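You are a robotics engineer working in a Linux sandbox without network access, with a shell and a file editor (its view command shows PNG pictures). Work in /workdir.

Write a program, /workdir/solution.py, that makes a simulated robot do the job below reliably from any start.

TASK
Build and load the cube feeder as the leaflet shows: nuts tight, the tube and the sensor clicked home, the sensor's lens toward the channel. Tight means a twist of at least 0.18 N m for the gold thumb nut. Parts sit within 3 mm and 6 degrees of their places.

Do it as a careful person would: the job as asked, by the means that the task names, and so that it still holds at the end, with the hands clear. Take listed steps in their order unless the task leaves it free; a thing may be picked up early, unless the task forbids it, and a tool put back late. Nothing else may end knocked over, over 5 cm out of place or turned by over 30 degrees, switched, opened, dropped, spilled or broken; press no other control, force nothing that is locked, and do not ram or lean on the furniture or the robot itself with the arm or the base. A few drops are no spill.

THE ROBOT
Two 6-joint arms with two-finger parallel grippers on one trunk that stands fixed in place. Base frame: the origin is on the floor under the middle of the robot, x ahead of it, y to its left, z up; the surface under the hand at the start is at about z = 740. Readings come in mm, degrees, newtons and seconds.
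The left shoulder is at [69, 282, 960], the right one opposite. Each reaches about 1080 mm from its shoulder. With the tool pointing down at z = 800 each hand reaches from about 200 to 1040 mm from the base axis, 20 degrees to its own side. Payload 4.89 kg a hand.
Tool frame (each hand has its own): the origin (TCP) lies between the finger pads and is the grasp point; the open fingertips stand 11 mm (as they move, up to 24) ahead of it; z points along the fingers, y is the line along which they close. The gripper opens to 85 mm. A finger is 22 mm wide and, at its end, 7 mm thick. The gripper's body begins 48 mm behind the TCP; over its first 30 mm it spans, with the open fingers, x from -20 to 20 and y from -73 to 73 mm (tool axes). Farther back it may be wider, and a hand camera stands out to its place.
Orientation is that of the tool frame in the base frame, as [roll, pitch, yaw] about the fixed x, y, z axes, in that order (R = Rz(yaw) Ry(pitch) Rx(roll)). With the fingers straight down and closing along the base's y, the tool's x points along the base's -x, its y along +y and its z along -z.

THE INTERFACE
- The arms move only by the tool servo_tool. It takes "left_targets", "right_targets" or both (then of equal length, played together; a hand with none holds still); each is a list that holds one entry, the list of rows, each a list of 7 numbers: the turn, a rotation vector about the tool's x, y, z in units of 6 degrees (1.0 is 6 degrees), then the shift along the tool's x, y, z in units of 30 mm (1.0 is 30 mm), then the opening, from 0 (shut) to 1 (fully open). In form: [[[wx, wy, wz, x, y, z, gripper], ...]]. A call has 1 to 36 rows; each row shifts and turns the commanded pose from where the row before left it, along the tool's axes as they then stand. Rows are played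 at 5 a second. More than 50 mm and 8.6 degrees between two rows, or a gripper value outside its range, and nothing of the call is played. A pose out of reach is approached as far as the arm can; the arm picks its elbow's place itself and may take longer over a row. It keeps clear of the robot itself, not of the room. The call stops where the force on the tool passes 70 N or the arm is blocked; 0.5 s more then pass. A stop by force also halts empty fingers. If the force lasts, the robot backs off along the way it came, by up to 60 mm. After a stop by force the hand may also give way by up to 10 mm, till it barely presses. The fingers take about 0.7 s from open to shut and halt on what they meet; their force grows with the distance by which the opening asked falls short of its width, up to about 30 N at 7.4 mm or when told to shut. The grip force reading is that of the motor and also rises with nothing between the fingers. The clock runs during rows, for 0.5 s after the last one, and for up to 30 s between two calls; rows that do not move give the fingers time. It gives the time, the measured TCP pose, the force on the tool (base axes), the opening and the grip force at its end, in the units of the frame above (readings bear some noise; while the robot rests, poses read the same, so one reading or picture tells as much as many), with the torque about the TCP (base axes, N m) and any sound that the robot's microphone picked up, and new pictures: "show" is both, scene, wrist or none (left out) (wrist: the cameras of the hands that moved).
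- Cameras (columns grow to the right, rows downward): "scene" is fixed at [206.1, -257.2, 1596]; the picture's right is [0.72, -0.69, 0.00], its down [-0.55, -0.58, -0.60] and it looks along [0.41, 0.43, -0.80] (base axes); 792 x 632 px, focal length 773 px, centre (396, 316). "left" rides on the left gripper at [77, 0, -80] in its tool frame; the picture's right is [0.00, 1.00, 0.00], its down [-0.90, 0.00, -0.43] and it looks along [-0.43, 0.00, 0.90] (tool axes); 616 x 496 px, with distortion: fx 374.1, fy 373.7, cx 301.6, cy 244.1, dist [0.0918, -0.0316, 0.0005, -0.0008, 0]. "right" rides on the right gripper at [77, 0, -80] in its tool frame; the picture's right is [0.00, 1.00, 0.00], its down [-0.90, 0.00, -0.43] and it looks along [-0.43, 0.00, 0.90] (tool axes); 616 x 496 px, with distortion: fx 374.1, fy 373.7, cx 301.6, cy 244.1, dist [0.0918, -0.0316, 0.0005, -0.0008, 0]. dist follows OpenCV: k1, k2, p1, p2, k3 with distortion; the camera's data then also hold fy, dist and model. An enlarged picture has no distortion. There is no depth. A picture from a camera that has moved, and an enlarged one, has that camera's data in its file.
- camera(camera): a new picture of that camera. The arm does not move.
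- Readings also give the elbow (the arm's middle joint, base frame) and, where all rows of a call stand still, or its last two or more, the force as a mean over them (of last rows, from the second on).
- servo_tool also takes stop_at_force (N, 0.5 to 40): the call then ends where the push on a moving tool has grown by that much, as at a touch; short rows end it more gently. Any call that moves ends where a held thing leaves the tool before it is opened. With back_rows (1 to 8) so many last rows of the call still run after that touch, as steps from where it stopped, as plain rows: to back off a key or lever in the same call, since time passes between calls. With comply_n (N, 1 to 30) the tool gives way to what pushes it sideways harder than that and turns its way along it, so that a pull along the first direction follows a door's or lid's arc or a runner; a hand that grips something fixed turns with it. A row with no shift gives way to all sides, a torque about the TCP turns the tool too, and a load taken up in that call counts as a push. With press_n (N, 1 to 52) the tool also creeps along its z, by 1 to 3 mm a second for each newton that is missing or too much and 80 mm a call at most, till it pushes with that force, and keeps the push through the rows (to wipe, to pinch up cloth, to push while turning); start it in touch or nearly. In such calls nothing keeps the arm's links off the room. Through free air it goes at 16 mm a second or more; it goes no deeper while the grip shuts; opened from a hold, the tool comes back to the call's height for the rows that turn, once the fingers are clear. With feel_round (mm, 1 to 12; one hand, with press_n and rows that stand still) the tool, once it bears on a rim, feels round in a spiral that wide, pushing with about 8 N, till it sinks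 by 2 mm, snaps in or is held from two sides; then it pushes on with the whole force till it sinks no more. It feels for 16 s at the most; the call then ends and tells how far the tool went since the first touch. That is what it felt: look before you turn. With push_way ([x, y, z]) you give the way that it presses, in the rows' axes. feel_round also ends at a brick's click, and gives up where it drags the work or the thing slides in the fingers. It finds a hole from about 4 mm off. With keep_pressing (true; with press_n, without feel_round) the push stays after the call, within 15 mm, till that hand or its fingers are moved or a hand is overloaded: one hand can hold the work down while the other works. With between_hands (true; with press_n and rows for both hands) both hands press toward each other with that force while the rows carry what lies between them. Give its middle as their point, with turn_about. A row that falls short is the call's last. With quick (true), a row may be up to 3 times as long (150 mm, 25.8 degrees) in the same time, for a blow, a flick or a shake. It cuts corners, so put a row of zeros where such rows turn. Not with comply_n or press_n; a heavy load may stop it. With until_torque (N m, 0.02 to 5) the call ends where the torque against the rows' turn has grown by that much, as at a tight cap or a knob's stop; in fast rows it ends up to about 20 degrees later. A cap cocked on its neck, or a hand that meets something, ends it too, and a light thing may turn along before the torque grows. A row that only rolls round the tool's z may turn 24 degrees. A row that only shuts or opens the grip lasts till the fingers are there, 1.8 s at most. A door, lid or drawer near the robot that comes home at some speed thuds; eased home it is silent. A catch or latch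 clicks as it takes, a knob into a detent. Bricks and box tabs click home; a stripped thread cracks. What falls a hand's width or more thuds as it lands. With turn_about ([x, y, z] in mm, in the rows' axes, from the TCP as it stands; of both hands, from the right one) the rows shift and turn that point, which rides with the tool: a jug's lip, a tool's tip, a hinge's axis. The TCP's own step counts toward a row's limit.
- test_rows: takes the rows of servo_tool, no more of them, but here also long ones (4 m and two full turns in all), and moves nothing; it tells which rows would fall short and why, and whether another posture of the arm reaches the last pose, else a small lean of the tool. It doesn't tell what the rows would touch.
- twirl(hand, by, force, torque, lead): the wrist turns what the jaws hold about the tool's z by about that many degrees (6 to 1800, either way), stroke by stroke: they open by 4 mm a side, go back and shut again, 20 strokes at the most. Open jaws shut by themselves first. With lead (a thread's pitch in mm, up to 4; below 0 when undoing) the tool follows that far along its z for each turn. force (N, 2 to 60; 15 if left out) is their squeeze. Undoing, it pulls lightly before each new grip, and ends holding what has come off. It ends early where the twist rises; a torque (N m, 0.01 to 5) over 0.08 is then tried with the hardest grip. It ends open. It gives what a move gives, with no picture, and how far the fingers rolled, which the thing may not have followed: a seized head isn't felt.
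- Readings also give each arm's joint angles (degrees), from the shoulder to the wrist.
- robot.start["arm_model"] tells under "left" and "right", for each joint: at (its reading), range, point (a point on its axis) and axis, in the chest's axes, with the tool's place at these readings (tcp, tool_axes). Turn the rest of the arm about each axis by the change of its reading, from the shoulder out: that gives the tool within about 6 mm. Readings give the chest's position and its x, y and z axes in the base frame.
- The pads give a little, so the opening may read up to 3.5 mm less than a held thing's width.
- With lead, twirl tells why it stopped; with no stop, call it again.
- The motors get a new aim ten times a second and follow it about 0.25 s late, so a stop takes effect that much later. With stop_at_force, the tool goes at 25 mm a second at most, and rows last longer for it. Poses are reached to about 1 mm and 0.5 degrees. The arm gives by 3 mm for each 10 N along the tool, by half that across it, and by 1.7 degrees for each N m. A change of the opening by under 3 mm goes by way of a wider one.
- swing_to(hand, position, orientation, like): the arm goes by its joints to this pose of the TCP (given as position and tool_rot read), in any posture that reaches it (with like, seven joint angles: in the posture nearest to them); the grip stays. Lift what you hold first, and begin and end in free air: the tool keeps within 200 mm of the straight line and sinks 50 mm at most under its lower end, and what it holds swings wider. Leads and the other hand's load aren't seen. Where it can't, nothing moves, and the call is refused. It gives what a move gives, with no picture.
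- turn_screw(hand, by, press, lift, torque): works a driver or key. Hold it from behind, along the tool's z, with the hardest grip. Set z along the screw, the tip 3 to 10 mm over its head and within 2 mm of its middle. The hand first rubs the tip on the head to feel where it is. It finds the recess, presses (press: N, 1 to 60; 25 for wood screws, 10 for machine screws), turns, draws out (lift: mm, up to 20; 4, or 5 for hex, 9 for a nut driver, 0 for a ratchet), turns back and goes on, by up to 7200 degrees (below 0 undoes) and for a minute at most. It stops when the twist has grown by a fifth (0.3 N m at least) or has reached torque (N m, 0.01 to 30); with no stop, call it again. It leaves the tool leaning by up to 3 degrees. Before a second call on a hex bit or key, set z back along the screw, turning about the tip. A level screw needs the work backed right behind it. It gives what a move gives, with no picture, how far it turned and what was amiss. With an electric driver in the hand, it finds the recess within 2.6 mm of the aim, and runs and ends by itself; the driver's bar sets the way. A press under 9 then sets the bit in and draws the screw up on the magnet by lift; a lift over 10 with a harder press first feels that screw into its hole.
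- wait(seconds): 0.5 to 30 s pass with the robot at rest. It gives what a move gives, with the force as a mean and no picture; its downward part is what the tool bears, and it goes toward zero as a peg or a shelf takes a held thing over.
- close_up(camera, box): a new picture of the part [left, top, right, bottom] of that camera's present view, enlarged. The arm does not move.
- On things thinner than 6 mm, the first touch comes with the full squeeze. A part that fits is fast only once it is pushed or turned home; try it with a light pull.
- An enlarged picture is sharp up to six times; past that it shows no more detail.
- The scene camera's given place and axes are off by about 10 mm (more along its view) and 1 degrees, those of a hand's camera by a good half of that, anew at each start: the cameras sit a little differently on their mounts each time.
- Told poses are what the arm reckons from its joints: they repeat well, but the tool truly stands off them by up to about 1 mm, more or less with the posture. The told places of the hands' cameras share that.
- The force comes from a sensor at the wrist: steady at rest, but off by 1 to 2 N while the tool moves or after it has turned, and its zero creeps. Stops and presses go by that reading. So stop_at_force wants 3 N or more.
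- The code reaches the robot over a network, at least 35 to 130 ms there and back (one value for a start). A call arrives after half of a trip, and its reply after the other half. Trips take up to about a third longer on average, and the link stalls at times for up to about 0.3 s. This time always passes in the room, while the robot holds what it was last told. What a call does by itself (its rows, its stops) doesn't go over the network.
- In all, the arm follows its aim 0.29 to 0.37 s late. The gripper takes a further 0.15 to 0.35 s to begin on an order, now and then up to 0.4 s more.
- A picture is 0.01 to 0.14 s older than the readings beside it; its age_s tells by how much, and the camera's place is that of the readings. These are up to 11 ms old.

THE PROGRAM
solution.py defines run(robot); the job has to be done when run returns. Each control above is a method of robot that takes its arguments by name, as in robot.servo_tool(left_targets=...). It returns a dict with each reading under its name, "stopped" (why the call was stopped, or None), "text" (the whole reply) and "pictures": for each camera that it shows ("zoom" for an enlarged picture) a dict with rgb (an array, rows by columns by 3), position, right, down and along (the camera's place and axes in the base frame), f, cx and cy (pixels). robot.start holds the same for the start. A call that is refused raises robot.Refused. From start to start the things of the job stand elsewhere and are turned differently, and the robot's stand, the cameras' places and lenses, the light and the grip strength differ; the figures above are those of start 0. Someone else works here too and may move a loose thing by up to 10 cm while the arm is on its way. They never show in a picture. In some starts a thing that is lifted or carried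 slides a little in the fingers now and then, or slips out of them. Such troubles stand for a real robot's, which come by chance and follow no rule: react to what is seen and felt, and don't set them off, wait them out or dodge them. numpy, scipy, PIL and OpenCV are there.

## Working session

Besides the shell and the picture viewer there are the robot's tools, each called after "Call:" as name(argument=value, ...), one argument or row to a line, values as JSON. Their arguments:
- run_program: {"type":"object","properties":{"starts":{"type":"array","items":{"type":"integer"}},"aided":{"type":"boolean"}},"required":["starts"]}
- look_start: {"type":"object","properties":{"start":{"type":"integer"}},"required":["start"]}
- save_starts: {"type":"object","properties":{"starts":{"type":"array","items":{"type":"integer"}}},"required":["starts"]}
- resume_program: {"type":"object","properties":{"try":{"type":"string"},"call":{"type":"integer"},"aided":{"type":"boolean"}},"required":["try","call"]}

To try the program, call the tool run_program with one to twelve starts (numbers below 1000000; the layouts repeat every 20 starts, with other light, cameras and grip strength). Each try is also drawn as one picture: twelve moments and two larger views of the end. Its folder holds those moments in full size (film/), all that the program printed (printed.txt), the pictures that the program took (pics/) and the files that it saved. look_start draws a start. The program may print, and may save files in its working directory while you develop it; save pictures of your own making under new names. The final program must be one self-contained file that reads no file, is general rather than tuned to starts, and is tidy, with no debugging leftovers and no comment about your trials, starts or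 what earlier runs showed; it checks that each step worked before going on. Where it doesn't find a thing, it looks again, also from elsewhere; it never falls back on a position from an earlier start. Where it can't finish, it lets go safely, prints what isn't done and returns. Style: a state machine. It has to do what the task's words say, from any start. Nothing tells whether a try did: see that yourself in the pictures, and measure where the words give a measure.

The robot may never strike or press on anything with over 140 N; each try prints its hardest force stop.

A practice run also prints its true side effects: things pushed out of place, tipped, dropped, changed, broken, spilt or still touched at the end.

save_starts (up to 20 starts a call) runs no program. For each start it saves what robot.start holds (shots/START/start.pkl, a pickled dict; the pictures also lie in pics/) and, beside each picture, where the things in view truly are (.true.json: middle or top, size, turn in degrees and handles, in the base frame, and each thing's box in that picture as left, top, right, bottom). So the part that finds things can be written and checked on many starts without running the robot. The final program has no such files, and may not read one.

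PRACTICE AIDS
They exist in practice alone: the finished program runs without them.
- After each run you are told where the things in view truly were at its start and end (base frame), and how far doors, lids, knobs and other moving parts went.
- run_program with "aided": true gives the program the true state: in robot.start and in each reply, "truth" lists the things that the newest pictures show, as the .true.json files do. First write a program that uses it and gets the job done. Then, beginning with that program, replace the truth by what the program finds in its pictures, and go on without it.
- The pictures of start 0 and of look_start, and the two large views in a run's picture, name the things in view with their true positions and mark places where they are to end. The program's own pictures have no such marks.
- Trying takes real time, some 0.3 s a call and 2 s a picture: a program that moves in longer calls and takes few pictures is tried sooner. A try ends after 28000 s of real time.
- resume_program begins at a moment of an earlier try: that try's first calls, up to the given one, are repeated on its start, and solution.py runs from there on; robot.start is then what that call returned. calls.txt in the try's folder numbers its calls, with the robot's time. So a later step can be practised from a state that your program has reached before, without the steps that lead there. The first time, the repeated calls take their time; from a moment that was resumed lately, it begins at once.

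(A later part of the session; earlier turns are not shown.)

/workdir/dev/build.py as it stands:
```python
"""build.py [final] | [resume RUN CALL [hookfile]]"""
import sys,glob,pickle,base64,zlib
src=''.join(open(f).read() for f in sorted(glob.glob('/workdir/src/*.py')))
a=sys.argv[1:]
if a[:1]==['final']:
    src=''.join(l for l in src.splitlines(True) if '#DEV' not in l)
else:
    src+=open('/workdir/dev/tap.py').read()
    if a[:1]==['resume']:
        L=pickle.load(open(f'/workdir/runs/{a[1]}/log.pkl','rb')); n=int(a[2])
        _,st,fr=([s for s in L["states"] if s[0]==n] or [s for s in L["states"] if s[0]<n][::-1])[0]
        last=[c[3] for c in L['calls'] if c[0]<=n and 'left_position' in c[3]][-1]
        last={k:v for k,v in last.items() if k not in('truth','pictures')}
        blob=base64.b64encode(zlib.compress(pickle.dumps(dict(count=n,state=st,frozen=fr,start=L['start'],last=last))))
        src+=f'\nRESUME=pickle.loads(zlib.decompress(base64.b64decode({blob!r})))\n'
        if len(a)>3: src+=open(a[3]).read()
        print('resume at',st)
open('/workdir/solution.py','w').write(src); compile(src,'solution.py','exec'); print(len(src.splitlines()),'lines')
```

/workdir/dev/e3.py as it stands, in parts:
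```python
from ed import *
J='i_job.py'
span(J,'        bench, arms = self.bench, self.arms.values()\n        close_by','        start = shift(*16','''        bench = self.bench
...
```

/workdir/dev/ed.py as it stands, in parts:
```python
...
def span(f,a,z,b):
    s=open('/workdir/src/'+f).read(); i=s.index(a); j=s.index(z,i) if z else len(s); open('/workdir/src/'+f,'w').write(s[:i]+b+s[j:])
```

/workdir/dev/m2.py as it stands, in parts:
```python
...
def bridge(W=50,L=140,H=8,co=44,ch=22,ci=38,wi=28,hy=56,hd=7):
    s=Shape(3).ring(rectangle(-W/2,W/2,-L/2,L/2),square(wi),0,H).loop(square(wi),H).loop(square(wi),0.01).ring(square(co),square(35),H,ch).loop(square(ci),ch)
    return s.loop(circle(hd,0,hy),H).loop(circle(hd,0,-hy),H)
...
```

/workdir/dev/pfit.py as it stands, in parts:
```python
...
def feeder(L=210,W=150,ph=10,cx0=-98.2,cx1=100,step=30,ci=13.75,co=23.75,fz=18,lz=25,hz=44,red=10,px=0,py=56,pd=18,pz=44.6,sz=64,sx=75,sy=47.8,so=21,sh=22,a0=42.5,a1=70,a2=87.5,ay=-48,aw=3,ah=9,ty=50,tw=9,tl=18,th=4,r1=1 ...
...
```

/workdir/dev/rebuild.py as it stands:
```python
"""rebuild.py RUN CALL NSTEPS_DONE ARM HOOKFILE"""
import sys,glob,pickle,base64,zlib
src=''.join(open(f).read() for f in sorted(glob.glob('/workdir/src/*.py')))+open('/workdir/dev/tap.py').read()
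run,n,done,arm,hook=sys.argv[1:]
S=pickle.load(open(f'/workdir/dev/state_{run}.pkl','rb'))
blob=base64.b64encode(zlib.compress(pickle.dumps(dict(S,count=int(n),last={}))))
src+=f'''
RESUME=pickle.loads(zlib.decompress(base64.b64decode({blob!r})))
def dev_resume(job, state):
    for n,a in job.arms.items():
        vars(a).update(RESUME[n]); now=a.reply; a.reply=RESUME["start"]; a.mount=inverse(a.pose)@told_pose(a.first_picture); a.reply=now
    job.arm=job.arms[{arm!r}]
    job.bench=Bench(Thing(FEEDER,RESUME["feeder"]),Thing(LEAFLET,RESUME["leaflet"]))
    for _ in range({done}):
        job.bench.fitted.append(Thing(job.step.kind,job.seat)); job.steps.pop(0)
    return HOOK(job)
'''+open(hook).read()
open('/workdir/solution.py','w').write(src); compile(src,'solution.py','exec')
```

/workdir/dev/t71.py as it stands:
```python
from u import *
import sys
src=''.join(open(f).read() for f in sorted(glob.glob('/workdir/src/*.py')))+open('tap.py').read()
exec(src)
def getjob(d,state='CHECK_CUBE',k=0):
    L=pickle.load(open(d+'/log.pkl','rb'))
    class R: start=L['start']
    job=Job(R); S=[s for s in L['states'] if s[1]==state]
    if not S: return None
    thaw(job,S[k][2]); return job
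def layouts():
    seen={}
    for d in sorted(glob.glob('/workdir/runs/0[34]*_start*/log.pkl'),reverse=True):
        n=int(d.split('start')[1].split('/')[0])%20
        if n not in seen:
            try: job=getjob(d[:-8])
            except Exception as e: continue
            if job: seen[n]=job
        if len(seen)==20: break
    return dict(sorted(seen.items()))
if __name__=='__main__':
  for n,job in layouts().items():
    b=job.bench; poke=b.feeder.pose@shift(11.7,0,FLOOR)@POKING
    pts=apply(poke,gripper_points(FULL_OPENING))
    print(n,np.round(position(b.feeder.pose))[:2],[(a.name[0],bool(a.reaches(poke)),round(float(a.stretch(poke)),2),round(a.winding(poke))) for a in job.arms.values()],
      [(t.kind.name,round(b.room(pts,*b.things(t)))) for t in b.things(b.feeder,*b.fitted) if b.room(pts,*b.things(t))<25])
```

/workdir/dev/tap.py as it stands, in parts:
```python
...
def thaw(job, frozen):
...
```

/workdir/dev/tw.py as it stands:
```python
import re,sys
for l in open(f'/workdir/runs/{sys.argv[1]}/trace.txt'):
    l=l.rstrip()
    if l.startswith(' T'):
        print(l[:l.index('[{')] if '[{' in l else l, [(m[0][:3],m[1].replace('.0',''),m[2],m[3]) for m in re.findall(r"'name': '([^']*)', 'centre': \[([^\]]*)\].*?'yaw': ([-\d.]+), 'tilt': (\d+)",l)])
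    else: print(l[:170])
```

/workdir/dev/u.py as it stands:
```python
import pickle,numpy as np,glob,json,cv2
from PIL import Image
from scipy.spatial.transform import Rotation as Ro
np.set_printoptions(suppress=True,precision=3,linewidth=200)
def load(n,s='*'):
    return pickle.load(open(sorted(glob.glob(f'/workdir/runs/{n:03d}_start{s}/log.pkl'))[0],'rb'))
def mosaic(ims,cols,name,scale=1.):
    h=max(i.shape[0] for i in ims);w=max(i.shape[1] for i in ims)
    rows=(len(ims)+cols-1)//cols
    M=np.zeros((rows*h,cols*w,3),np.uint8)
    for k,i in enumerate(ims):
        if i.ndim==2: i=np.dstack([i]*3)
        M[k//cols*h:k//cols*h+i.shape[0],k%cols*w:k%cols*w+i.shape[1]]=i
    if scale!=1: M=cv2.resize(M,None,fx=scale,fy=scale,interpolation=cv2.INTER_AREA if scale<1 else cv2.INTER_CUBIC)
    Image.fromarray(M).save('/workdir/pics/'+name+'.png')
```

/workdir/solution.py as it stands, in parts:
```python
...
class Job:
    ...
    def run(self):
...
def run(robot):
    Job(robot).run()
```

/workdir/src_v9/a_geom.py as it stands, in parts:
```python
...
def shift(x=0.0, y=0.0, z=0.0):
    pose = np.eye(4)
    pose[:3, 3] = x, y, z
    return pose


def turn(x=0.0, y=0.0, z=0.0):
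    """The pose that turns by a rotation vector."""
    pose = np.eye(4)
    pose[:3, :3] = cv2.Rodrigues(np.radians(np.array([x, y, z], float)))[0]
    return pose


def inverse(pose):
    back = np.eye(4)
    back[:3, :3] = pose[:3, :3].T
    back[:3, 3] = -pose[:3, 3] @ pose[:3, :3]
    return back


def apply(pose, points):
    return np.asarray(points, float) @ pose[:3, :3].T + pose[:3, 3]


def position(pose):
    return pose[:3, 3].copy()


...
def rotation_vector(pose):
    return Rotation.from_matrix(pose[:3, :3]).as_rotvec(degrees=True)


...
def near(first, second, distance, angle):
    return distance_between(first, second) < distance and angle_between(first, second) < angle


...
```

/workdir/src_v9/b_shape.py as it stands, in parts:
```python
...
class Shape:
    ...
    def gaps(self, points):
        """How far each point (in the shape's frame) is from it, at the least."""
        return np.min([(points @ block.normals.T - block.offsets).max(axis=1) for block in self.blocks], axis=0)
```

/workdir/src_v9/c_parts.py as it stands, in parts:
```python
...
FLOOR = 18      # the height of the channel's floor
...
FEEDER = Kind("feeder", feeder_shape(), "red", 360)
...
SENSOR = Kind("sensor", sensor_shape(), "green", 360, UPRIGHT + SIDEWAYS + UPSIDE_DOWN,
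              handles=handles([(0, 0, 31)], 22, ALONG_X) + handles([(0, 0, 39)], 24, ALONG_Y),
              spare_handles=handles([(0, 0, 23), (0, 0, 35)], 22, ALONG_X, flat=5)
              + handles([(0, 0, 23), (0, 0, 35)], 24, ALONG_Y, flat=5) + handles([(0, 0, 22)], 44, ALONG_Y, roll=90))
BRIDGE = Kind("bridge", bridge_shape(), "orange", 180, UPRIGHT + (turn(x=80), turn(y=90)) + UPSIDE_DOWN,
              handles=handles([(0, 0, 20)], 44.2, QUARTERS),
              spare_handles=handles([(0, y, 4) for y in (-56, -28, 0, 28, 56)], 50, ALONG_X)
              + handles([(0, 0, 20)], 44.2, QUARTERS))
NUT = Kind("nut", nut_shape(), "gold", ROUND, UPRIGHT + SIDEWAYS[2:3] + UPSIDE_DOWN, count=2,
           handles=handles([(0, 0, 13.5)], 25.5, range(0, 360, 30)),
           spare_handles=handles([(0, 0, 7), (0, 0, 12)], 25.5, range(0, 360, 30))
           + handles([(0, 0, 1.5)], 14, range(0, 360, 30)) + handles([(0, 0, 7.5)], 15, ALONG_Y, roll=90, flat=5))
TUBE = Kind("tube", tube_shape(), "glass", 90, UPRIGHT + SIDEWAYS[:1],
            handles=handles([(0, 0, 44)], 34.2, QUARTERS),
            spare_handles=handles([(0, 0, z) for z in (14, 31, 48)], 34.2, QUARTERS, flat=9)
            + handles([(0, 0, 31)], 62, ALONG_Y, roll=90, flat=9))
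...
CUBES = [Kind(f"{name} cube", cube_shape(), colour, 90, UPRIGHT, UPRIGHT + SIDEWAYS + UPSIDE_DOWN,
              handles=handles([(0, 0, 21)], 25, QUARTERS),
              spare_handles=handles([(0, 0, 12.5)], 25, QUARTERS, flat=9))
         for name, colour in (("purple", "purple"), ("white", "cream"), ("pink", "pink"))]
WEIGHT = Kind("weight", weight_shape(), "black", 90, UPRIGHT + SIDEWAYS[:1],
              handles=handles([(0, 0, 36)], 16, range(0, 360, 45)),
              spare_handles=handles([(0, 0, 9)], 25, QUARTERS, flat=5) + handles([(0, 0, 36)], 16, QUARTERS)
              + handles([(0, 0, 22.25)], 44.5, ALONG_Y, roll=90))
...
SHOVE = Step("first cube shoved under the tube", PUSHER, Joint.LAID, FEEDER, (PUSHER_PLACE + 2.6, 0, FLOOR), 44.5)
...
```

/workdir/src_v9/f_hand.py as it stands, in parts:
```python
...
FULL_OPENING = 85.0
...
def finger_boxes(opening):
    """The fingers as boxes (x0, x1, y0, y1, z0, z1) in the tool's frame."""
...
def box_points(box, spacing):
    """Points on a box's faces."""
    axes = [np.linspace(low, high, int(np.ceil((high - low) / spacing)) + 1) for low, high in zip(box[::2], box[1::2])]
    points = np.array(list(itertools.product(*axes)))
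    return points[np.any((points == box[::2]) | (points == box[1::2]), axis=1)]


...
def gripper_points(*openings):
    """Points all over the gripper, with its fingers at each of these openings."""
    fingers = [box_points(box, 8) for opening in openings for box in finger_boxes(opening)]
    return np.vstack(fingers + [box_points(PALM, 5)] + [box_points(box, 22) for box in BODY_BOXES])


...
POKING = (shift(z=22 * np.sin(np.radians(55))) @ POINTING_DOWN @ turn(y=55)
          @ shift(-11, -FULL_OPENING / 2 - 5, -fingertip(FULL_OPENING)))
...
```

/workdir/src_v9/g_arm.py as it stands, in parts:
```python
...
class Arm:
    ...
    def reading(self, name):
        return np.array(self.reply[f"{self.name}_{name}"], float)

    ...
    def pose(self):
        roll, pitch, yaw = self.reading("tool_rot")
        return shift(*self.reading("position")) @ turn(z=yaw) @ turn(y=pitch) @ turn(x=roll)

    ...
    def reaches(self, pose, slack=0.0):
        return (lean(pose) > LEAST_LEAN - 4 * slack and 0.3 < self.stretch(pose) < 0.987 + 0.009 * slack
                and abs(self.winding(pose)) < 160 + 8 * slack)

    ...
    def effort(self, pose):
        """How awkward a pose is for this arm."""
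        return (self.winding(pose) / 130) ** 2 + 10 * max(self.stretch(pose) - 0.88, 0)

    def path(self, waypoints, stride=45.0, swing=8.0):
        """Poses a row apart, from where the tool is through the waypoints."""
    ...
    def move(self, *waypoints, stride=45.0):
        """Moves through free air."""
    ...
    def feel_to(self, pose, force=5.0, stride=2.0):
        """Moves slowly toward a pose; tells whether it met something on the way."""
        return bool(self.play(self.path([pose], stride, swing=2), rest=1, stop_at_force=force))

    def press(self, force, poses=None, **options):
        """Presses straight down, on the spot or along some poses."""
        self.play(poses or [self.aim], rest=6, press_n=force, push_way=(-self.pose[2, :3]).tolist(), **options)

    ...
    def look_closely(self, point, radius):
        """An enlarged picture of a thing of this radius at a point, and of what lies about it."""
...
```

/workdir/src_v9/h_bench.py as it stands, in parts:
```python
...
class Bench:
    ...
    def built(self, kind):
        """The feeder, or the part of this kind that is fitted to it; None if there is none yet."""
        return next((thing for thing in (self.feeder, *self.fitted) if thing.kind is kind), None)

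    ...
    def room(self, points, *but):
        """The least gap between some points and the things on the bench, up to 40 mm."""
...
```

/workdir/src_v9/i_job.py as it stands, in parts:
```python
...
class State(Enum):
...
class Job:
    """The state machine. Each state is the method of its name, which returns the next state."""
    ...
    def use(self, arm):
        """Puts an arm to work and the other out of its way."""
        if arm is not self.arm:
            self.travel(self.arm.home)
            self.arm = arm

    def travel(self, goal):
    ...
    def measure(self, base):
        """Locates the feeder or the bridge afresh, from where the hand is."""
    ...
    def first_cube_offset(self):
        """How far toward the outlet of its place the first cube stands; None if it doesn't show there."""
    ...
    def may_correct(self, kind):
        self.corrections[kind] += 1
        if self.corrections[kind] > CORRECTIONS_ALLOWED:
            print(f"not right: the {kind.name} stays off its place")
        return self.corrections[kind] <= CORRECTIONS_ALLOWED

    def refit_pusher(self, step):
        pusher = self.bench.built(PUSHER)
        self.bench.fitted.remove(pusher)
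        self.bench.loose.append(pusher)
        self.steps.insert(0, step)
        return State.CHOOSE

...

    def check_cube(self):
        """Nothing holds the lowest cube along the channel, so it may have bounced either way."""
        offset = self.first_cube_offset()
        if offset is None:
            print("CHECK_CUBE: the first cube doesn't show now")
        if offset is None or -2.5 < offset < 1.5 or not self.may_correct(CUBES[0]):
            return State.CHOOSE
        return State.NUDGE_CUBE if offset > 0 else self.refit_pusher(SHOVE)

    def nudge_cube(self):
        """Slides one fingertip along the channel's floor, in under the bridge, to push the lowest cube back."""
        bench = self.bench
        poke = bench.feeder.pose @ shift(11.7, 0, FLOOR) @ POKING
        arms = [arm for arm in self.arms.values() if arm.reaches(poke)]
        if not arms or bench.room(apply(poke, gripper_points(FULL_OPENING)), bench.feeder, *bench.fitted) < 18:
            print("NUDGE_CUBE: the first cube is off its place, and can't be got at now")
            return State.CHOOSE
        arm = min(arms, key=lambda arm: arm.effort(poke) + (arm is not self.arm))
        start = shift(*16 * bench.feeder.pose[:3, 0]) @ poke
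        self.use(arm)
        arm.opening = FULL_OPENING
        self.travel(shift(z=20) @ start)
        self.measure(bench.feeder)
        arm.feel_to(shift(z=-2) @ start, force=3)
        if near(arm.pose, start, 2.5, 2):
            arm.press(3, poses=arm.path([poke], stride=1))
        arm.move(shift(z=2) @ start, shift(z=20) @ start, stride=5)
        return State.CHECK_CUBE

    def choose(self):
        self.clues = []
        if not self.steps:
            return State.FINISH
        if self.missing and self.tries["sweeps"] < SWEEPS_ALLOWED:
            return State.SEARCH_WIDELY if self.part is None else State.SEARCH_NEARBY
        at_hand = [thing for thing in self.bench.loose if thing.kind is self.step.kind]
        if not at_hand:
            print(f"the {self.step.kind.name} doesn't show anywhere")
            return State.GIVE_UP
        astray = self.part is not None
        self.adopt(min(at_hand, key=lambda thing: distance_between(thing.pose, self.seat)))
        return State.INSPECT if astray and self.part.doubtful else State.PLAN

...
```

View /workdir/pics/a.png

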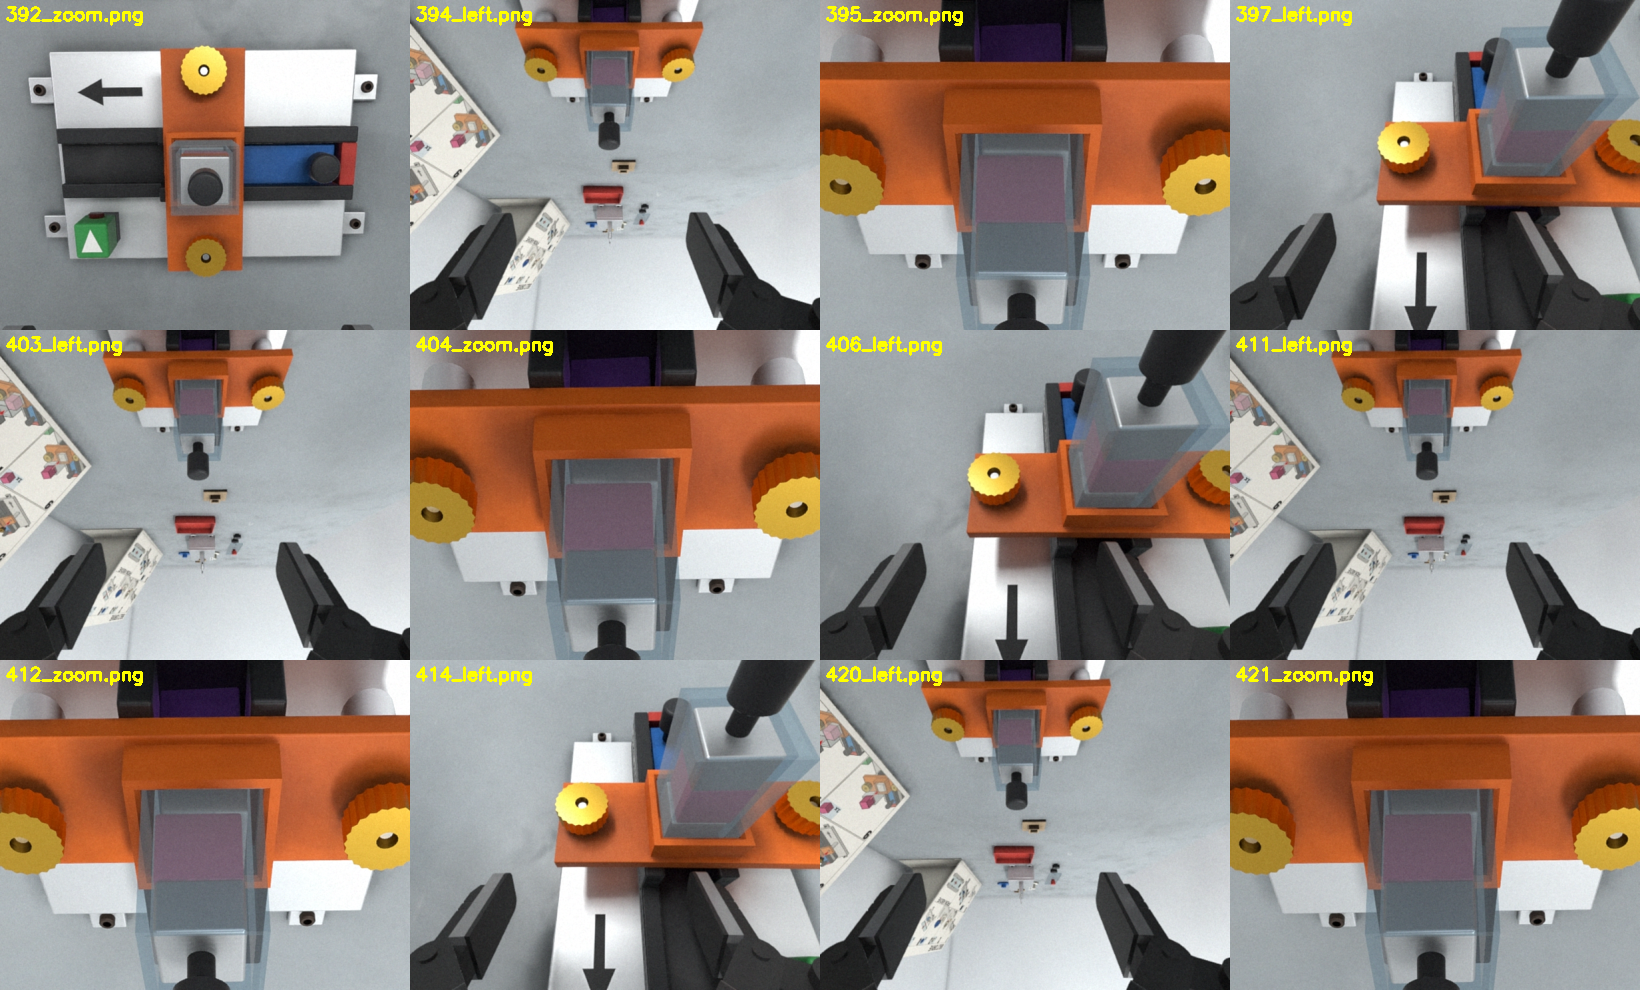

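```bash
cd /workdir/dev; cat > t72.py <<'E'
from t71 import *
import re
for d in sorted(sum((glob.glob(f'/workdir/runs/{g}_*') for g in sys.argv[1:]),[])):
    L=pickle.load(open(d+'/log.pkl','rb')); C={c[0]:c for c in L['calls']}
    class R: start=L['start']
    for n,s,fr in L['states']:
        if s!='NUDGE_CUBE': continue
        job=Job(R); thaw(job,fr); F=job.bench.feeder.pose
        nxt=min([m for m,_,_ in L['states'] if m>n] or [10**6])
        if sum(m==n for m,t,_ in L['states'] if t=='CHOOSE'): continue
        for k in range(n+1,nxt+1):
            if k in C and ('press_n' in C[k][2] or 'stop_at_force' in C[k][2]):
                h='left' if 'left_targets' in C[k][2] else 'right'; a=job.arms[h]; a.reply=C[k][3]
                e=inverse(F)@a.pose@inverse(POKING)
                print(d[-12:],k,h[0],'press' if 'press_n' in C[k][2] else 'feel ',len(job.bench.fitted),np.round(position(e),1),np.round(rotation_vector(e),1),'f',np.round(a.reading('force')@F[:3,:3],1),'bridge',np.round(position(inverse(F)@job.bench.built(BRIDGE).pose),1),(a.reply['stopped'] or '')[:20])
E
python t72.py 041 042 047; python - <<'E'
from t71 import *
poke=shift(11.7,0,FLOOR)@POKING
for b in finger_boxes(85.)[3:]:
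    P=apply(poke,box_points(b,1))
    print(np.round(b,1),'bridge',BRIDGE.shape.gaps(P-(0,0,45)).min().round(1),'feeder',FEEDER.shape.gaps(P).min().round(1),'sensor',SENSOR.shape.gaps(P-(74.85,47.87,10)).min().round(1))
P=apply(poke,gripper_points(85.))
for k,s in ((TUBE,(0,0,53)),(WEIGHT,(0,0,92)),(NUT,(0,56,53)),(NUT,(0,-56,53)),(SENSOR,(74.85,47.87,10))): print(k.name,k.shape.gaps(P-s).min())
for b in finger_boxes(85.)[:3]:
    P=apply(poke,box_points(b,1))
    print(np.round(b,1),'bridge',BRIDGE.shape.gaps(P-(0,0,45)).min().round(1),'feeder',FEEDER.shape.gaps(P).min().round(1),P.min(0),P.max(0))
E
```

```text
041_start139 308 l feel  9 [28.6  0.2 17.9] [ 0.1 -0.1  0.2] f [-0.8  0.2  0.6] bridge [-0.4  0.2 44.6] stopped in row 13 (l
041_start139 309 l press 9 [11.4  0.3 18. ] [ 0.3 -0.1 -0. ] f [2.8 1.1 2.6] bridge [-0.4  0.2 44.6] 
041_start146 289 r feel  7 [27.7  0.  18. ] [0.1 0.  0.1] f [0.1 0.5 0.9] bridge [-0.5  0.1 45. ] stopped in row 13 (r
041_start146 290 r press 7 [12.6  0.7 17.9] [ 0.2 -0.1 -0.1] f [2.3 0.1 3. ] bridge [-0.5  0.1 45. ] 
041_start146 357 r feel  9 [27.6  0.4 18. ] [ 0.2 -0.1  0.2] f [ 0.5 -0.3  0.8] bridge [-0.3 -0.2 45.1] stopped in row 13 (r
041_start146 358 r press 9 [12.8  0.5 18. ] [ 0.2  0.  -0.2] f [2.6 0.3 2.6] bridge [-0.3 -0.2 45.1] 
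041_start150 251 r feel  7 [27.4  0.  17.2] [ 0.  -0.1  0.3] f [0.1 0.3 0.8] bridge [-0.4  0.2 44.1] stopped in row 12 (r
041_start150 252 r press 7 [12.8  0.1 17.4] [ 0.2 -0.1  0. ] f [ 2.4 -0.1  3.1] bridge [-0.4  0.2 44.1] 
042_start154 347 l feel  10 [27.9 -0.3 17.6] [0.3 0.  0.1] f [0.6 0.5 0.5] bridge [-0.2 -0.2 44.1] stopped in row 13 (l
042_start154 348 l press 10 [11.8 -0.2 17.4] [ 0.5  0.  -0.1] f [3.1 0.3 2.8] bridge [-0.2 -0.2 44.1] 
042_start155 274 l feel  7 [26.8 -0.3 18.4] [-0.   0.1  0.3] f [-0.6 -0.6  0.2] bridge [-0.3 -0.4 44.7] stopped in row 13 (l
042_start155 275 l press 7 [12.6  0.3 18.2] [0.2 0.  0.1] f [ 1.4 -0.9  2.5] bridge [-0.3 -0.4 44.7] 
042_start155 362 r feel  10 [27.8  0.1 19.9] [0.2 0.  0.1] f [-0.1  0.   0.9] bridge [ 2.   0.6 45.4] stopped in row 12 (r
042_start155 363 r press 10 [13.4  0.8 19.9] [ 0.1 -0.  -0.5] f [5.8 0.2 2.7] bridge [ 2.   0.6 45.4] 
042_start156 305 l feel  9 [27.1 -0.3 17.3] [-0.  -0.2 -0. ] f [-0.1 -0.9  0.1] bridge [-0.4 -0.9 44.2] stopped in row 12 (l
042_start156 306 l press 9 [11.8 -0.1 17.4] [-0.  -0.2 -0.1] f [ 3.1 -0.6  1.3] bridge [-0.4 -0.9 44.2] 
042_start160 256 l feel  7 [28.1  0.9 18.3] [-0.1  0.2  0.1] f [-0.4  0.   0.7] bridge [-0.8  0.5 44.7] stopped in row 12 (l
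042_start160 257 l press 7 [13.  -0.8 18.1] [ 0.1  0.2 -0.2] f [2.5 0.1 3.3] bridge [-0.8  0.5 44.7] 
042_start161 332 r feel  10 [27.2 -0.  17.5] [0.1 0.  0.2] f [-0.6 -0.3  2. ] bridge [ 0.   0.  44.3] 
042_start161 333 r press 10 [12.7  0.1 17.4] [ 0.4  0.  -0.1] f [2.7 0.3 3.3] bridge [ 0.   0.  44.3] 
042_start164 283 r feel  7 [28.1 -0.4 16.9] [0.1 0.  0. ] f [-1.2  1.   2. ] bridge [-0.2  0.1 44.1] 
042_start164 284 r press 7 [14.3 -0.1 16.8] [ 0.1 -0.2 -0.2] f [3.2 0.8 3. ] bridge [-0.2  0.1 44.1] 
042_start164 291 r feel  7 [28.1  0.2 17.1] [0.1 0.1 0.2] f [-0.7  0.3  1.3] bridge [-0.1  0.1 44.5] stopped in row 12 (r
042_start164 292 r press 7 [12.1  0.1 17.2] [0.3 0.1 0. ] f [1.5 0.7 3.7] bridge [-0.1  0.1 44.5] 
[-11.   11.   42.5  49.1   4.6  11.1] bridge 5.3 feeder 0.0 sensor 34.3
[-11.   11.   42.5  56.  -31.9   4.6] bridge 0.1 feeder 3.7 sensor 26.5
[-18.   18.   45.5  73.5 -60.9 -31.9] bridge 17.9 feeder 11.6 sensor 5.5
tube 9.063300203997741
weight 30.608502849968076
nut 37.82730202392409
nut 23.323717002470495
sensor 7.100799381468782
[-11.   11.  -49.1 -42.5   4.6  11.1] bridge 20.0 feeder 15.7 [ 11.7 -96.6  18. ] [ 29.643 -90.     39.75 ]
[-11.   11.  -56.  -42.5 -31.9   4.6] bridge 20.0 feeder 15.7 [  17.024 -103.5     21.728] [ 59.542 -90.     60.685]
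[-18.   18.  -73.5 -45.5 -60.9 -31.9] bridge 23.0 feeder 26.5 [  42.909 -121.      36.93 ] [ 87.313 -93.     83.053]
```

Call:
save_starts(
  starts=[185],
)

```text
shots/185: start.pkl, pics/000_scene.true.json, pics/000_right.true.json, pics/000_left.true.json
```

```bash
cd /workdir/dev; python recal.py 049_start185 185 745 110 | grep -v zoom; cat > x_nud.py <<'E'
def tell(job, what):
    r = job.robot.camera(camera=job.arm.name)
    t = r.get("truth")
    F = shift(745, 110, 740) @ turn(z=-90)
    e = inverse(F) @ job.arm.pose @ inverse(POKING)
    print(" T", what, np.round(position(e), 1), np.round(rotation_vector(e), 1), np.round(job.arm.reading("force") @ F[:3, :3], 1), np.round(job.arm.reading("ft_torque") @ F[:3, :3], 2), str([x for x in t if "purple" in str(x) or "white" in str(x) or "bridge" in str(x) or "pusher" in str(x)]))

def HOOK(job):
    arm, bench = job.arm, job.bench
    tell(job, "as left")
    job.measure(bench.feeder)
    arm.look_closely(apply(bench.feeder.pose, (25, 0, 40)), 20)
    for k in range(4):
        arm.press(3, poses=arm.path([shift(y=1.2) @ arm.aim], stride=1))
        tell(job, k)
        if abs(arm.reading("force")[1]) > 12: break
    arm.look_closely(apply(bench.feeder.pose, (25, 0, 40)), 20)
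    arm.move(shift(y=-18, z=2) @ arm.aim, shift(y=-18, z=20) @ arm.aim, stride=5)
    print(" off", job.first_cube_offset())
    tell(job, "end")
    return State.DONE
E
python rebuild.py 049_start185 365 10 left x_nud.py
```

```text
right [-5.293 -0.022 -2.081] [744.564 109.54  740.765] 0.18547997385440207
left [ 3.302 -1.93  -9.489] [745.133 109.376 739.132] 0.4781594600339591
```

Call:
resume_program(
  try="049_start185",
  call=365,
  aided=true,
)

```text
start 185: the program ran to its end; ended at 1013 s after 17 calls; force stops 0; side effects: none; picture: runs/051_start185/film.png
truly, at the start (base frame, mm): blue pusher middle [865.0, 153.0, 765.0], turned 82.0 degrees; orange bridge middle [639.0, 224.0, 751.0], turned -40.0 degrees; purple cube middle [886.0, 21.0, 752.0], turned 101.0 degrees; white cube middle [827.0, -168.0, 752.0], turned -163.0 degrees; pink cube middle [693.0, -58.0, 752.0], turned -125.0 degrees; steel weight middle [617.0, 49.0, 762.0], turned 40.0 degrees; gold thumb nut middle [843.0, 69.0, 747.0], turned 174.0 degrees; gold thumb nut middle [743.0, -257.0, 747.0], turned 140.0 degrees; magazine tube middle [761.0, -84.0, 771.0], turned -97.0 degrees; green sensor middle [572.0, 371.0, 762.0], turned -66.0 degrees
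truly, at the end (base frame, mm): blue pusher middle [745.0, 159.0, 783.0], turned -90.0 degrees; orange bridge middle [745.0, 110.0, 796.0], turned -90.0 degrees; purple cube middle [746.0, 110.0, 770.0], turned 90.0 degrees; white cube middle [745.0, 111.0, 795.0], turned 180.0 degrees; pink cube middle [746.0, 111.0, 820.0], turned -90.0 degrees; steel weight middle [746.0, 111.0, 855.0], turned 91.0 degrees; gold thumb nut middle [689.0, 110.0, 800.0], turned 110.0 degrees; gold thumb nut middle [801.0, 110.0, 800.0], turned 174.0 degrees; magazine tube middle [745.0, 110.0, 824.0], turned -90.0 degrees; green sensor middle [793.0, 35.0, 772.0], turned -90.0 degrees; feeder leaflet middle [1024.0, 110.0, 873.0], turned -90.0 degrees; sensor stand middle [715.0, 455.0, 748.0], turned -90.0 degrees
done 0 real 19 s {'camera': 5, 'close_up': 2, 'servo_tool': 12}
```

```bash
cd /workdir; python dev/tw.py 051_start185
```

```text
 T as left [14.4 -0.6 17. ] [0.2 0.1 0.4] [1.6 1.2 1.9] [ 0.2   0.11 -0.11]  [('blu', '745, 159, 783', '-90.0', '0'), ('ora', '745, 110, 796', '-90.0', '0'), ('pur', '746, 107, 770', '92.0', '0'), ('whi', '745, 111, 795', '179.0', '0')]
   base feeder [743.9 110.1 770.7] yaw -89.9 lean 0.0 e0.79 c0.67 [-1.2   0.68 -0.35]
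  #369 servo l n8 {'press_n': 3} t995 p[697.1, 80.5, 772.0] r[179.5, -55.1, 90.9] f[-0.1, -1.3, 4.3] tz-0.08 w85.6 g0
 T 0 [13.7 -0.5 16.9] [0.3 0.1 0.5] [ 1.3 -0.1  4.3] [ 0.27  0.08 -0.08]  [('blu', '745, 159, 783', '-90.0', '0'), ('ora', '745, 110, 796', '-90.0', '0'), ('pur', '746, 108, 770', '91.0', '0'), ('whi', '745, 111, 795', '180.0', '0')]
  #371 servo l n8 {'press_n': 3} t998 p[697.4, 82.0, 772.0] r[179.5, -55.1, 90.8] f[-0.6, -2.2, 4.2] tz-0.11 w85.6 g0
 T 1 [12.3 -0.1 16.9] [0.3 0.1 0.4] [ 2.2 -0.6  4.2] [ 0.25  0.13 -0.11]  [('blu', '745, 159, 783', '-90.0', '0'), ('ora', '745, 110, 796', '-90.0', '0'), ('pur', '746, 109, 770', '91.0', '0'), ('whi', '745, 111, 795', '180.0', '0')]
  #373 servo l n8 {'press_n': 3} t1000 p[697.2, 82.6, 772.1] r[179.7, -55.0, 90.6] f[-0.3, -3.2, 3.3] tz-0.16 w85.6 g1
 T 2 [11.7 -0.4 16.9] [0.2 0.  0.4] [ 3.2 -0.3  3.3] [ 0.2   0.06 -0.16]  [('blu', '745, 159, 783', '-90.0', '0'), ('ora', '745, 110, 796', '-90.0', '0'), ('pur', '746, 110, 770', '90.0', '0'), ('whi', '745, 111, 795', '180.0', '0')]
  #375 servo l n8 {'press_n': 3} t1002 p[697.0, 83.0, 772.1] r[179.7, -55.0, 90.4] f[0.4, -4.9, 3.0] tz-0.23 w85.6 g1
 T 3 [11.5 -0.5 16.9] [0.2 0.  0.2] [4.9 0.4 3. ] [ 0.18  0.05 -0.23]  [('blu', '745, 159, 783', '-90.0', '0'), ('ora', '745, 110, 796', '-90.0', '0'), ('pur', '746, 110, 770', '90.0', '0'), ('whi', '745, 111, 795', '180.0', '0')]
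  #378 servo l n10  t1005 p[697.3, 67.5, 790.4] r[-179.8, -55.1, 90.4] f[-0.5, -0.1, -0.7] tz-0.07 w85.2 g0
  #379 servo l n35  t1013 p[748.1, 71.9, 948.4] r[-179.9, 40.0, -90.1] f[0.7, 6.8, 4.0] tz0.18 w85.2 g0
   base feeder [744.1 109.  770.2] yaw -89.4 lean 0.0 e0.99 c0.00 [ 0.15 -1.04 -0.46]
   foot -0.399999999999995
 off -0.399999999999995
 T end [ 21.3 -44.3 194.3] [132.7  -0.3 121.6] [-6.8  0.7  4. ] [-0.19 -1.19  0.18]  [('blu', '745, 159, 783', '-90.0', '0'), ('ora', '745, 110, 796', '-90.0', '0'), ('pur', '746, 110, 770', '90.0', '0'), ('whi', '745, 111, 795', '180.0', '0')]
```

```bash
cd /workdir/dev; python - <<'E'
from ed import *
span('i_job.py','    def check_cube(self):','    def choose(self):','''    def check_cube(self):
        """Nothing holds the lowest cube along the channel, so it may have bounced either way."""
        offset = self.first_cube_offset()
        if offset is None:
            print("CHECK_CUBE: the first cube doesn't show now")
        elif offset > 1.5:
            return State.NUDGE_CUBE
        elif offset < -2.5 and self.may_correct(CUBES[0]):
            return self.refit_pusher(SHOVE)
        return State.CHOOSE

    def nudge_cube(self):
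        """Pushes the lowest cube back with a fingertip; it is in its place when the finger meets the bridge."""
        bench = self.bench
        poke, outward = bench.feeder.pose @ shift(11.7, 0, FLOOR) @ POKING, bench.feeder.pose[:3, 0]
        arms = [arm for arm in self.arms.values() if arm.reaches(poke)]
        if not arms or bench.room(apply(poke, gripper_points(FULL_OPENING)), bench.feeder, *bench.fitted) < 18:
            print("NUDGE_CUBE: the first cube is off its place, and can't be got at now")
            return State.CHOOSE
        if not self.may_correct(CUBES[0]):
            return State.CHOOSE
        arm = min(arms, key=lambda arm: arm.effort(poke) + (arm is not self.arm))
        start = shift(*16 * outward) @ poke
        self.use(arm)
        arm.opening = FULL_OPENING
        self.travel(shift(z=20) @ start)
        unloaded = arm.reading("force")
        arm.feel_to(shift(z=-2) @ start, force=3)
        if near(arm.pose, start, 2.5, 2):
            arm.press(3, poses=arm.path([poke], stride=1))
            for _ in range(4):
                if (arm.reading("force") - unloaded) @ outward > 4:
                    break
                arm.press(3, poses=arm.path([shift(*-outward) @ arm.aim]))
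        arm.move(shift(z=2) @ start, shift(z=20) @ start, stride=5)
        return State.CHECK_CUBE

''')
E
for r in 040 043 049; do for d in ../runs/${r}_*; do grep -c "done: pusher" $d/printed.txt; done | tr '\n' ' '; echo; done; for r in 041 042 047 048; do for d in ../runs/${r}_*; do grep -c "done: pusher" $d/trace.txt; done | tr '\n' ' '; echo; done; for f in ../runs/04[1278]_*/trace.txt; do if [ $(grep -c "done: pusher" $f) -gt 1 ]; then echo $f $(sed -n '1,/done: sensor/p' $f | grep "^   review" | sed -E 's/.*\[ *([-0-9.]+) .*/\1/' | tr '\n' ' '); fi; done
```

```text
1 1 1 1 1 1 1 1 1 1 3 1 
1 1 1 1 1 1 1 1 1 1 1 1 
1 1 1 1 1 1 5 1 1 1 1 1 
1 1 1 1 3 1 1 1 1 1 1 1 
1 1 1 1 1 1 1 1 1 1 1 1 
1 1 1 1 
1 1 1 1 
../runs/041_start146/trace.txt 0.58 -0.99 0.12
```

```bash
cd /workdir; cat > dev/x_nud2.py <<'E'


class Job2(Job):
    """nudges after the first cube and after the weight, needed or not"""
    def check_cube(self):
        state = Job.check_cube(self)
        if state is State.CHOOSE and len(self.bench.fitted) in (7, 10) and not self.tries["forced"]:
            state = State.NUDGE_CUBE
        self.tries["forced"] += 1
        return state


_run = lambda robot: Job2(robot).run()
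E
python dev/build.py; cat dev/x_nud2.py >> solution.py
```

```text
2264 lines
```

Call:
run_program(
  starts=[185,188,182,155,164,180],
  aided=true,
)

```text
start 185: the program ran to its end; ended at 984 s after 353 calls; force stops 0; side effects: none; picture: runs/052_start185/film.png
truly, at the start (base frame, mm): blue pusher middle [865.0, 153.0, 765.0], turned 82.0 degrees; orange bridge middle [639.0, 224.0, 751.0], turned -40.0 degrees; purple cube middle [886.0, 21.0, 752.0], turned 101.0 degrees; white cube middle [827.0, -168.0, 752.0], turned -163.0 degrees; pink cube middle [693.0, -58.0, 752.0], turned -125.0 degrees; steel weight middle [617.0, 49.0, 762.0], turned 40.0 degrees; gold thumb nut middle [843.0, 69.0, 747.0], turned 174.0 degrees; gold thumb nut middle [743.0, -257.0, 747.0], turned 140.0 degrees; magazine tube middle [761.0, -84.0, 771.0], turned -97.0 degrees; green sensor middle [572.0, 371.0, 762.0], turned -66.0 degrees
truly, at the end (base frame, mm): blue pusher middle [745.0, 160.0, 783.0], turned -90.0 degrees; orange bridge middle [746.0, 110.0, 796.0], turned -90.0 degrees; purple cube middle [744.0, 110.0, 770.0], turned 90.0 degrees; white cube middle [745.0, 111.0, 795.0], turned 180.0 degrees; pink cube middle [746.0, 110.0, 820.0], turned -91.0 degrees; steel weight middle [746.0, 111.0, 855.0], turned 90.0 degrees; gold thumb nut middle [689.0, 110.0, 800.0], turned 107.0 degrees; gold thumb nut middle [801.0, 110.0, 800.0], turned 175.0 degrees; magazine tube middle [746.0, 110.0, 824.0], turned -90.0 degrees; green sensor middle [793.0, 35.0, 772.0], turned -90.0 degrees; sensor stand middle [715.0, 455.0, 748.0], turned -90.0 degrees
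done 10 real 835 s {'servo_tool': 340, 'camera': 47, 'close_up': 66, 'twirl': 302}
NUDGE_CUBE: the first cube is off its place, and c x1

start 188: the program ran to its end; ended at 967 s after 342 calls; force stops 0; side effects: none; picture: runs/052_start188/film.png
truly, at the start (base frame, mm): blue pusher middle [649.0, 339.0, 765.0], turned 116.0 degrees; orange bridge middle [812.0, 396.0, 751.0], turned -178.0 degrees; purple cube middle [656.0, -291.0, 752.0], turned -72.0 degrees; white cube middle [861.0, 208.0, 752.0], turned -47.0 degrees; pink cube middle [491.0, -97.0, 752.0], turned 98.0 degrees; steel weight middle [700.0, -37.0, 762.0], turned 63.0 degrees; gold thumb nut middle [676.0, -95.0, 747.0], turned 52.0 degrees; gold thumb nut middle [591.0, -98.0, 747.0], turned -180.0 degrees; magazine tube middle [734.0, -158.0, 771.0], turned -145.0 degrees; green sensor middle [851.0, 288.0, 762.0], turned -11.0 degrees; sensor stand middle [715.0, 455.0, 748.0], turned -90.0 degrees
truly, at the end (base frame, mm): blue pusher middle [745.0, 160.0, 783.0], turned -90.0 degrees; orange bridge middle [745.0, 110.0, 796.0], turned 90.0 degrees; purple cube middle [744.0, 111.0, 770.0], turned -90.0 degrees; white cube middle [745.0, 111.0, 795.0], turned -90.0 degrees; pink cube middle [747.0, 109.0, 820.0], turned 180.0 degrees; steel weight middle [746.0, 111.0, 855.0], turned 92.0 degrees; gold thumb nut middle [689.0, 110.0, 800.0], turned 0.0 degrees; gold thumb nut middle [801.0, 110.0, 800.0], turned -178.0 degrees; magazine tube middle [745.0, 110.0, 824.0], turned 180.0 degrees; green sensor middle [793.0, 35.0, 772.0], turned -90.0 degrees; sensor stand middle [715.0, 455.0, 748.0], turned -90.0 degrees
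done 10 real 806 s {'servo_tool': 324, 'camera': 45, 'close_up': 61, 'twirl': 307}
NUDGE_CUBE: the first cube is off its place, and c x1

start 182: the program ran to its end; ended at 1127 s after 418 calls; force stops 0; side effects: none; picture: runs/052_start182/film.png
truly, at the start (base frame, mm): blue pusher middle [898.0, -26.0, 765.0], turned -93.0 degrees; orange bridge middle [699.0, 200.0, 751.0], turned -97.0 degrees; purple cube middle [662.0, -23.0, 752.0], turned 2.0 degrees; white cube middle [925.0, 121.0, 752.0], turned -154.0 degrees; pink cube middle [525.0, -196.0, 752.0], turned -120.0 degrees; steel weight middle [836.0, -158.0, 762.0], turned 53.0 degrees; gold thumb nut middle [911.0, -280.0, 747.0], turned 49.0 degrees; gold thumb nut middle [704.0, -283.0, 747.0], turned 81.0 degrees; magazine tube middle [770.0, -353.0, 771.0], turned 87.0 degrees; green sensor middle [971.0, 315.0, 762.0], turned 28.0 degrees; sensor stand middle [765.0, 355.0, 748.0], turned -90.0 degrees
truly, at the end (base frame, mm): blue pusher middle [795.0, 61.0, 783.0], turned -90.0 degrees; orange bridge middle [795.0, 11.0, 796.0], turned -90.0 degrees; purple cube middle [794.0, 12.0, 770.0], turned 0.0 degrees; white cube middle [796.0, 10.0, 795.0], turned 177.0 degrees; pink cube middle [797.0, 12.0, 820.0], turned -88.0 degrees; steel weight middle [796.0, 10.0, 855.0], turned 89.0 degrees; gold thumb nut middle [851.0, 10.0, 800.0], turned 58.0 degrees; gold thumb nut middle [739.0, 10.0, 800.0], turned 85.0 degrees; magazine tube middle [795.0, 11.0, 824.0], turned 91.0 degrees; green sensor middle [843.0, -65.0, 772.0], turned -89.0 degrees; black thumb nut middle [675.0, 695.0, 747.0], turned 90.0 degrees; sensor stand middle [765.0, 355.0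, 748.0], turned -90.0 degrees
done 10 real 962 s {'servo_tool': 438, 'camera': 55, 'close_up': 83, 'twirl': 297}
VERIFY: the tube is not home x2; GRASP: the tube is no longer where it was x1

start 155: the program ran to its end; ended at 1267 s after 467 calls; force stops 0; side effects: none; picture: runs/052_start155/film.png
truly, at the start (base frame, mm): blue pusher middle [504.0, 129.0, 765.0], turned -158.0 degrees; orange bridge middle [820.0, 312.0, 751.0], turned -171.0 degrees; purple cube middle [717.0, -181.0, 752.0], turned -39.0 degrees; white cube middle [593.0, 100.0, 752.0], turned -26.0 degrees; pink cube middle [855.0, 58.0, 752.0], turned -159.0 degrees; steel weight middle [901.0, -279.0, 762.0], turned 179.0 degrees; gold thumb nut middle [873.0, -59.0, 747.0], turned -169.0 degrees; gold thumb nut middle [611.0, -24.0, 747.0], turned 161.0 degrees; magazine tube middle [589.0, -89.0, 771.0], turned 72.0 degrees; green sensor middle [550.0, 257.0, 762.0], turned 100.0 degrees
truly, at the end (base frame, mm): blue pusher middle [745.0, 160.0, 783.0], turned -90.0 degrees; orange bridge middle [745.0, 110.0, 796.0], turned 90.0 degrees; purple cube middle [744.0, 112.0, 770.0], turned 0.0 degrees; white cube middle [745.0, 111.0, 795.0], turned 0.0 degrees; pink cube middle [746.0, 111.0, 820.0], turned -180.0 degrees; steel weight middle [745.0, 110.0, 855.0], turned -179.0 degrees; gold thumb nut middle [801.0, 110.0, 800.0], turned -133.0 degrees; gold thumb nut middle [689.0, 110.0, 800.0], turned 103.0 degrees; magazine tube middle [745.0, 110.0, 824.0], turned 90.0 degrees; sensor stand middle [715.0, 455.0, 748.0], turned -90.0 degrees
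done 11 real 1188 s {'servo_tool': 475, 'camera': 63, 'close_up': 87, 'twirl': 328}
CARRY: the fingers are empty x2; CHECK_CUBE: list.remove(x): x not in list x1

start 164: the program ran to its end; ended at 1170 s after 434 calls; force stops 0; side effects: none; picture: runs/052_start164/film.png
truly, at the start (base frame, mm): blue pusher middle [864.0, 208.0, 765.0], turned 4.0 degrees; orange bridge middle [553.0, 93.0, 751.0], turned -13.0 degrees; purple cube middle [802.0, -292.0, 752.0], turned -106.0 degrees; white cube middle [888.0, 73.0, 752.0], turned -29.0 degrees; pink cube middle [523.0, -180.0, 752.0], turned 174.0 degrees; steel weight middle [546.0, -122.0, 762.0], turned -46.0 degrees; gold thumb nut middle [781.0, -101.0, 747.0], turned -80.0 degrees; gold thumb nut middle [883.0, -186.0, 747.0], turned -110.0 degrees; magazine tube middle [609.0, -79.0, 771.0], turned -130.0 degrees; green sensor middle [862.0, 3.0, 762.0], turned -164.0 degrees; sensor stand middle [715.0, 405.0, 748.0], turned -90.0 degrees
truly, at the end (base frame, mm): blue pusher middle [745.0, 109.0, 783.0], turned -90.0 degrees; orange bridge middle [745.0, 60.0, 796.0], turned -90.0 degrees; purple cube middle [745.0, 61.0, 770.0], turned -90.0 degrees; white cube middle [745.0, 59.0, 795.0], turned 0.0 degrees; pink cube middle [744.0, 62.0, 820.0], turned -90.0 degrees; steel weight middle [746.0, 61.0, 855.0], turned 1.0 degrees; gold thumb nut middle [689.0, 60.0, 800.0], turned -135.0 degrees; gold thumb nut middle [801.0, 60.0, 800.0], turned -105.0 degrees; magazine tube middle [745.0, 60.0, 824.0], turned -90.0 degrees; green sensor middle [793.0, -15.0, 772.0], turned -90.0 degrees; sensor stand middle [715.0, 405.0, 748.0], turned -90.0 degrees; black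 thumb nut middle [625.0, 745.0, 747.0], turned 90.0 degrees; scrap tray middle [765.0, 600.0, 751.0], turned -93.0 degrees
done 12 real 952 s {'servo_tool': 419, 'camera': 56, 'close_up': 78, 'twirl': 320}
CHECK_CUBE: list.remove(x): x not in list x1; CARRY: the fingers are empty x1

start 180: the program ran to its end; ended at 1029 s after 383 calls; force stops 0; side effects: none; picture: runs/052_start180/film.png
truly, at the start (base frame, mm): blue pusher middle [532.0, 277.0, 765.0], turned -168.0 degrees; orange bridge middle [774.0, 337.0, 751.0], turned 29.0 degrees; purple cube middle [716.0, -4.0, 752.0], turned -70.0 degrees; white cube middle [839.0, 123.0, 752.0], turned 33.0 degrees; pink cube middle [673.0, -59.0, 752.0], turned 73.0 degrees; steel weight middle [470.0, 130.0, 762.0], turned 9.0 degrees; gold thumb nut middle [807.0, 219.0, 747.0], turned -107.0 degrees; gold thumb nut middle [500.0, 17.0, 747.0], turned 39.0 degrees; magazine tube middle [638.0, -249.0, 771.0], turned 133.0 degrees; green sensor middle [679.0, 438.0, 762.0], turned -127.0 degrees; sensor stand middle [665.0, 505.0, 748.0], turned -90.0 degrees
truly, at the end (base frame, mm): blue pusher middle [696.0, 210.0, 783.0], turned -89.0 degrees; orange bridge middle [695.0, 160.0, 796.0], turned 90.0 degrees; purple cube middle [696.0, 161.0, 770.0], turned -90.0 degrees; white cube middle [694.0, 160.0, 795.0], turned 0.0 degrees; pink cube middle [696.0, 160.0, 820.0], turned 90.0 degrees; steel weight middle [696.0, 159.0, 855.0], turned 0.0 degrees; gold thumb nut middle [639.0, 160.0, 800.0], turned -136.0 degrees; gold thumb nut middle [751.0, 160.0, 800.0], turned 40.0 degrees; magazine tube middle [695.0, 160.0, 824.0], turned 90.0 degrees; sensor stand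 middle [665.0, 505.0, 748.0], turned -90.0 degrees
done 12 real 828 s {'servo_tool': 347, 'camera': 51, 'close_up': 69, 'twirl': 287}
```

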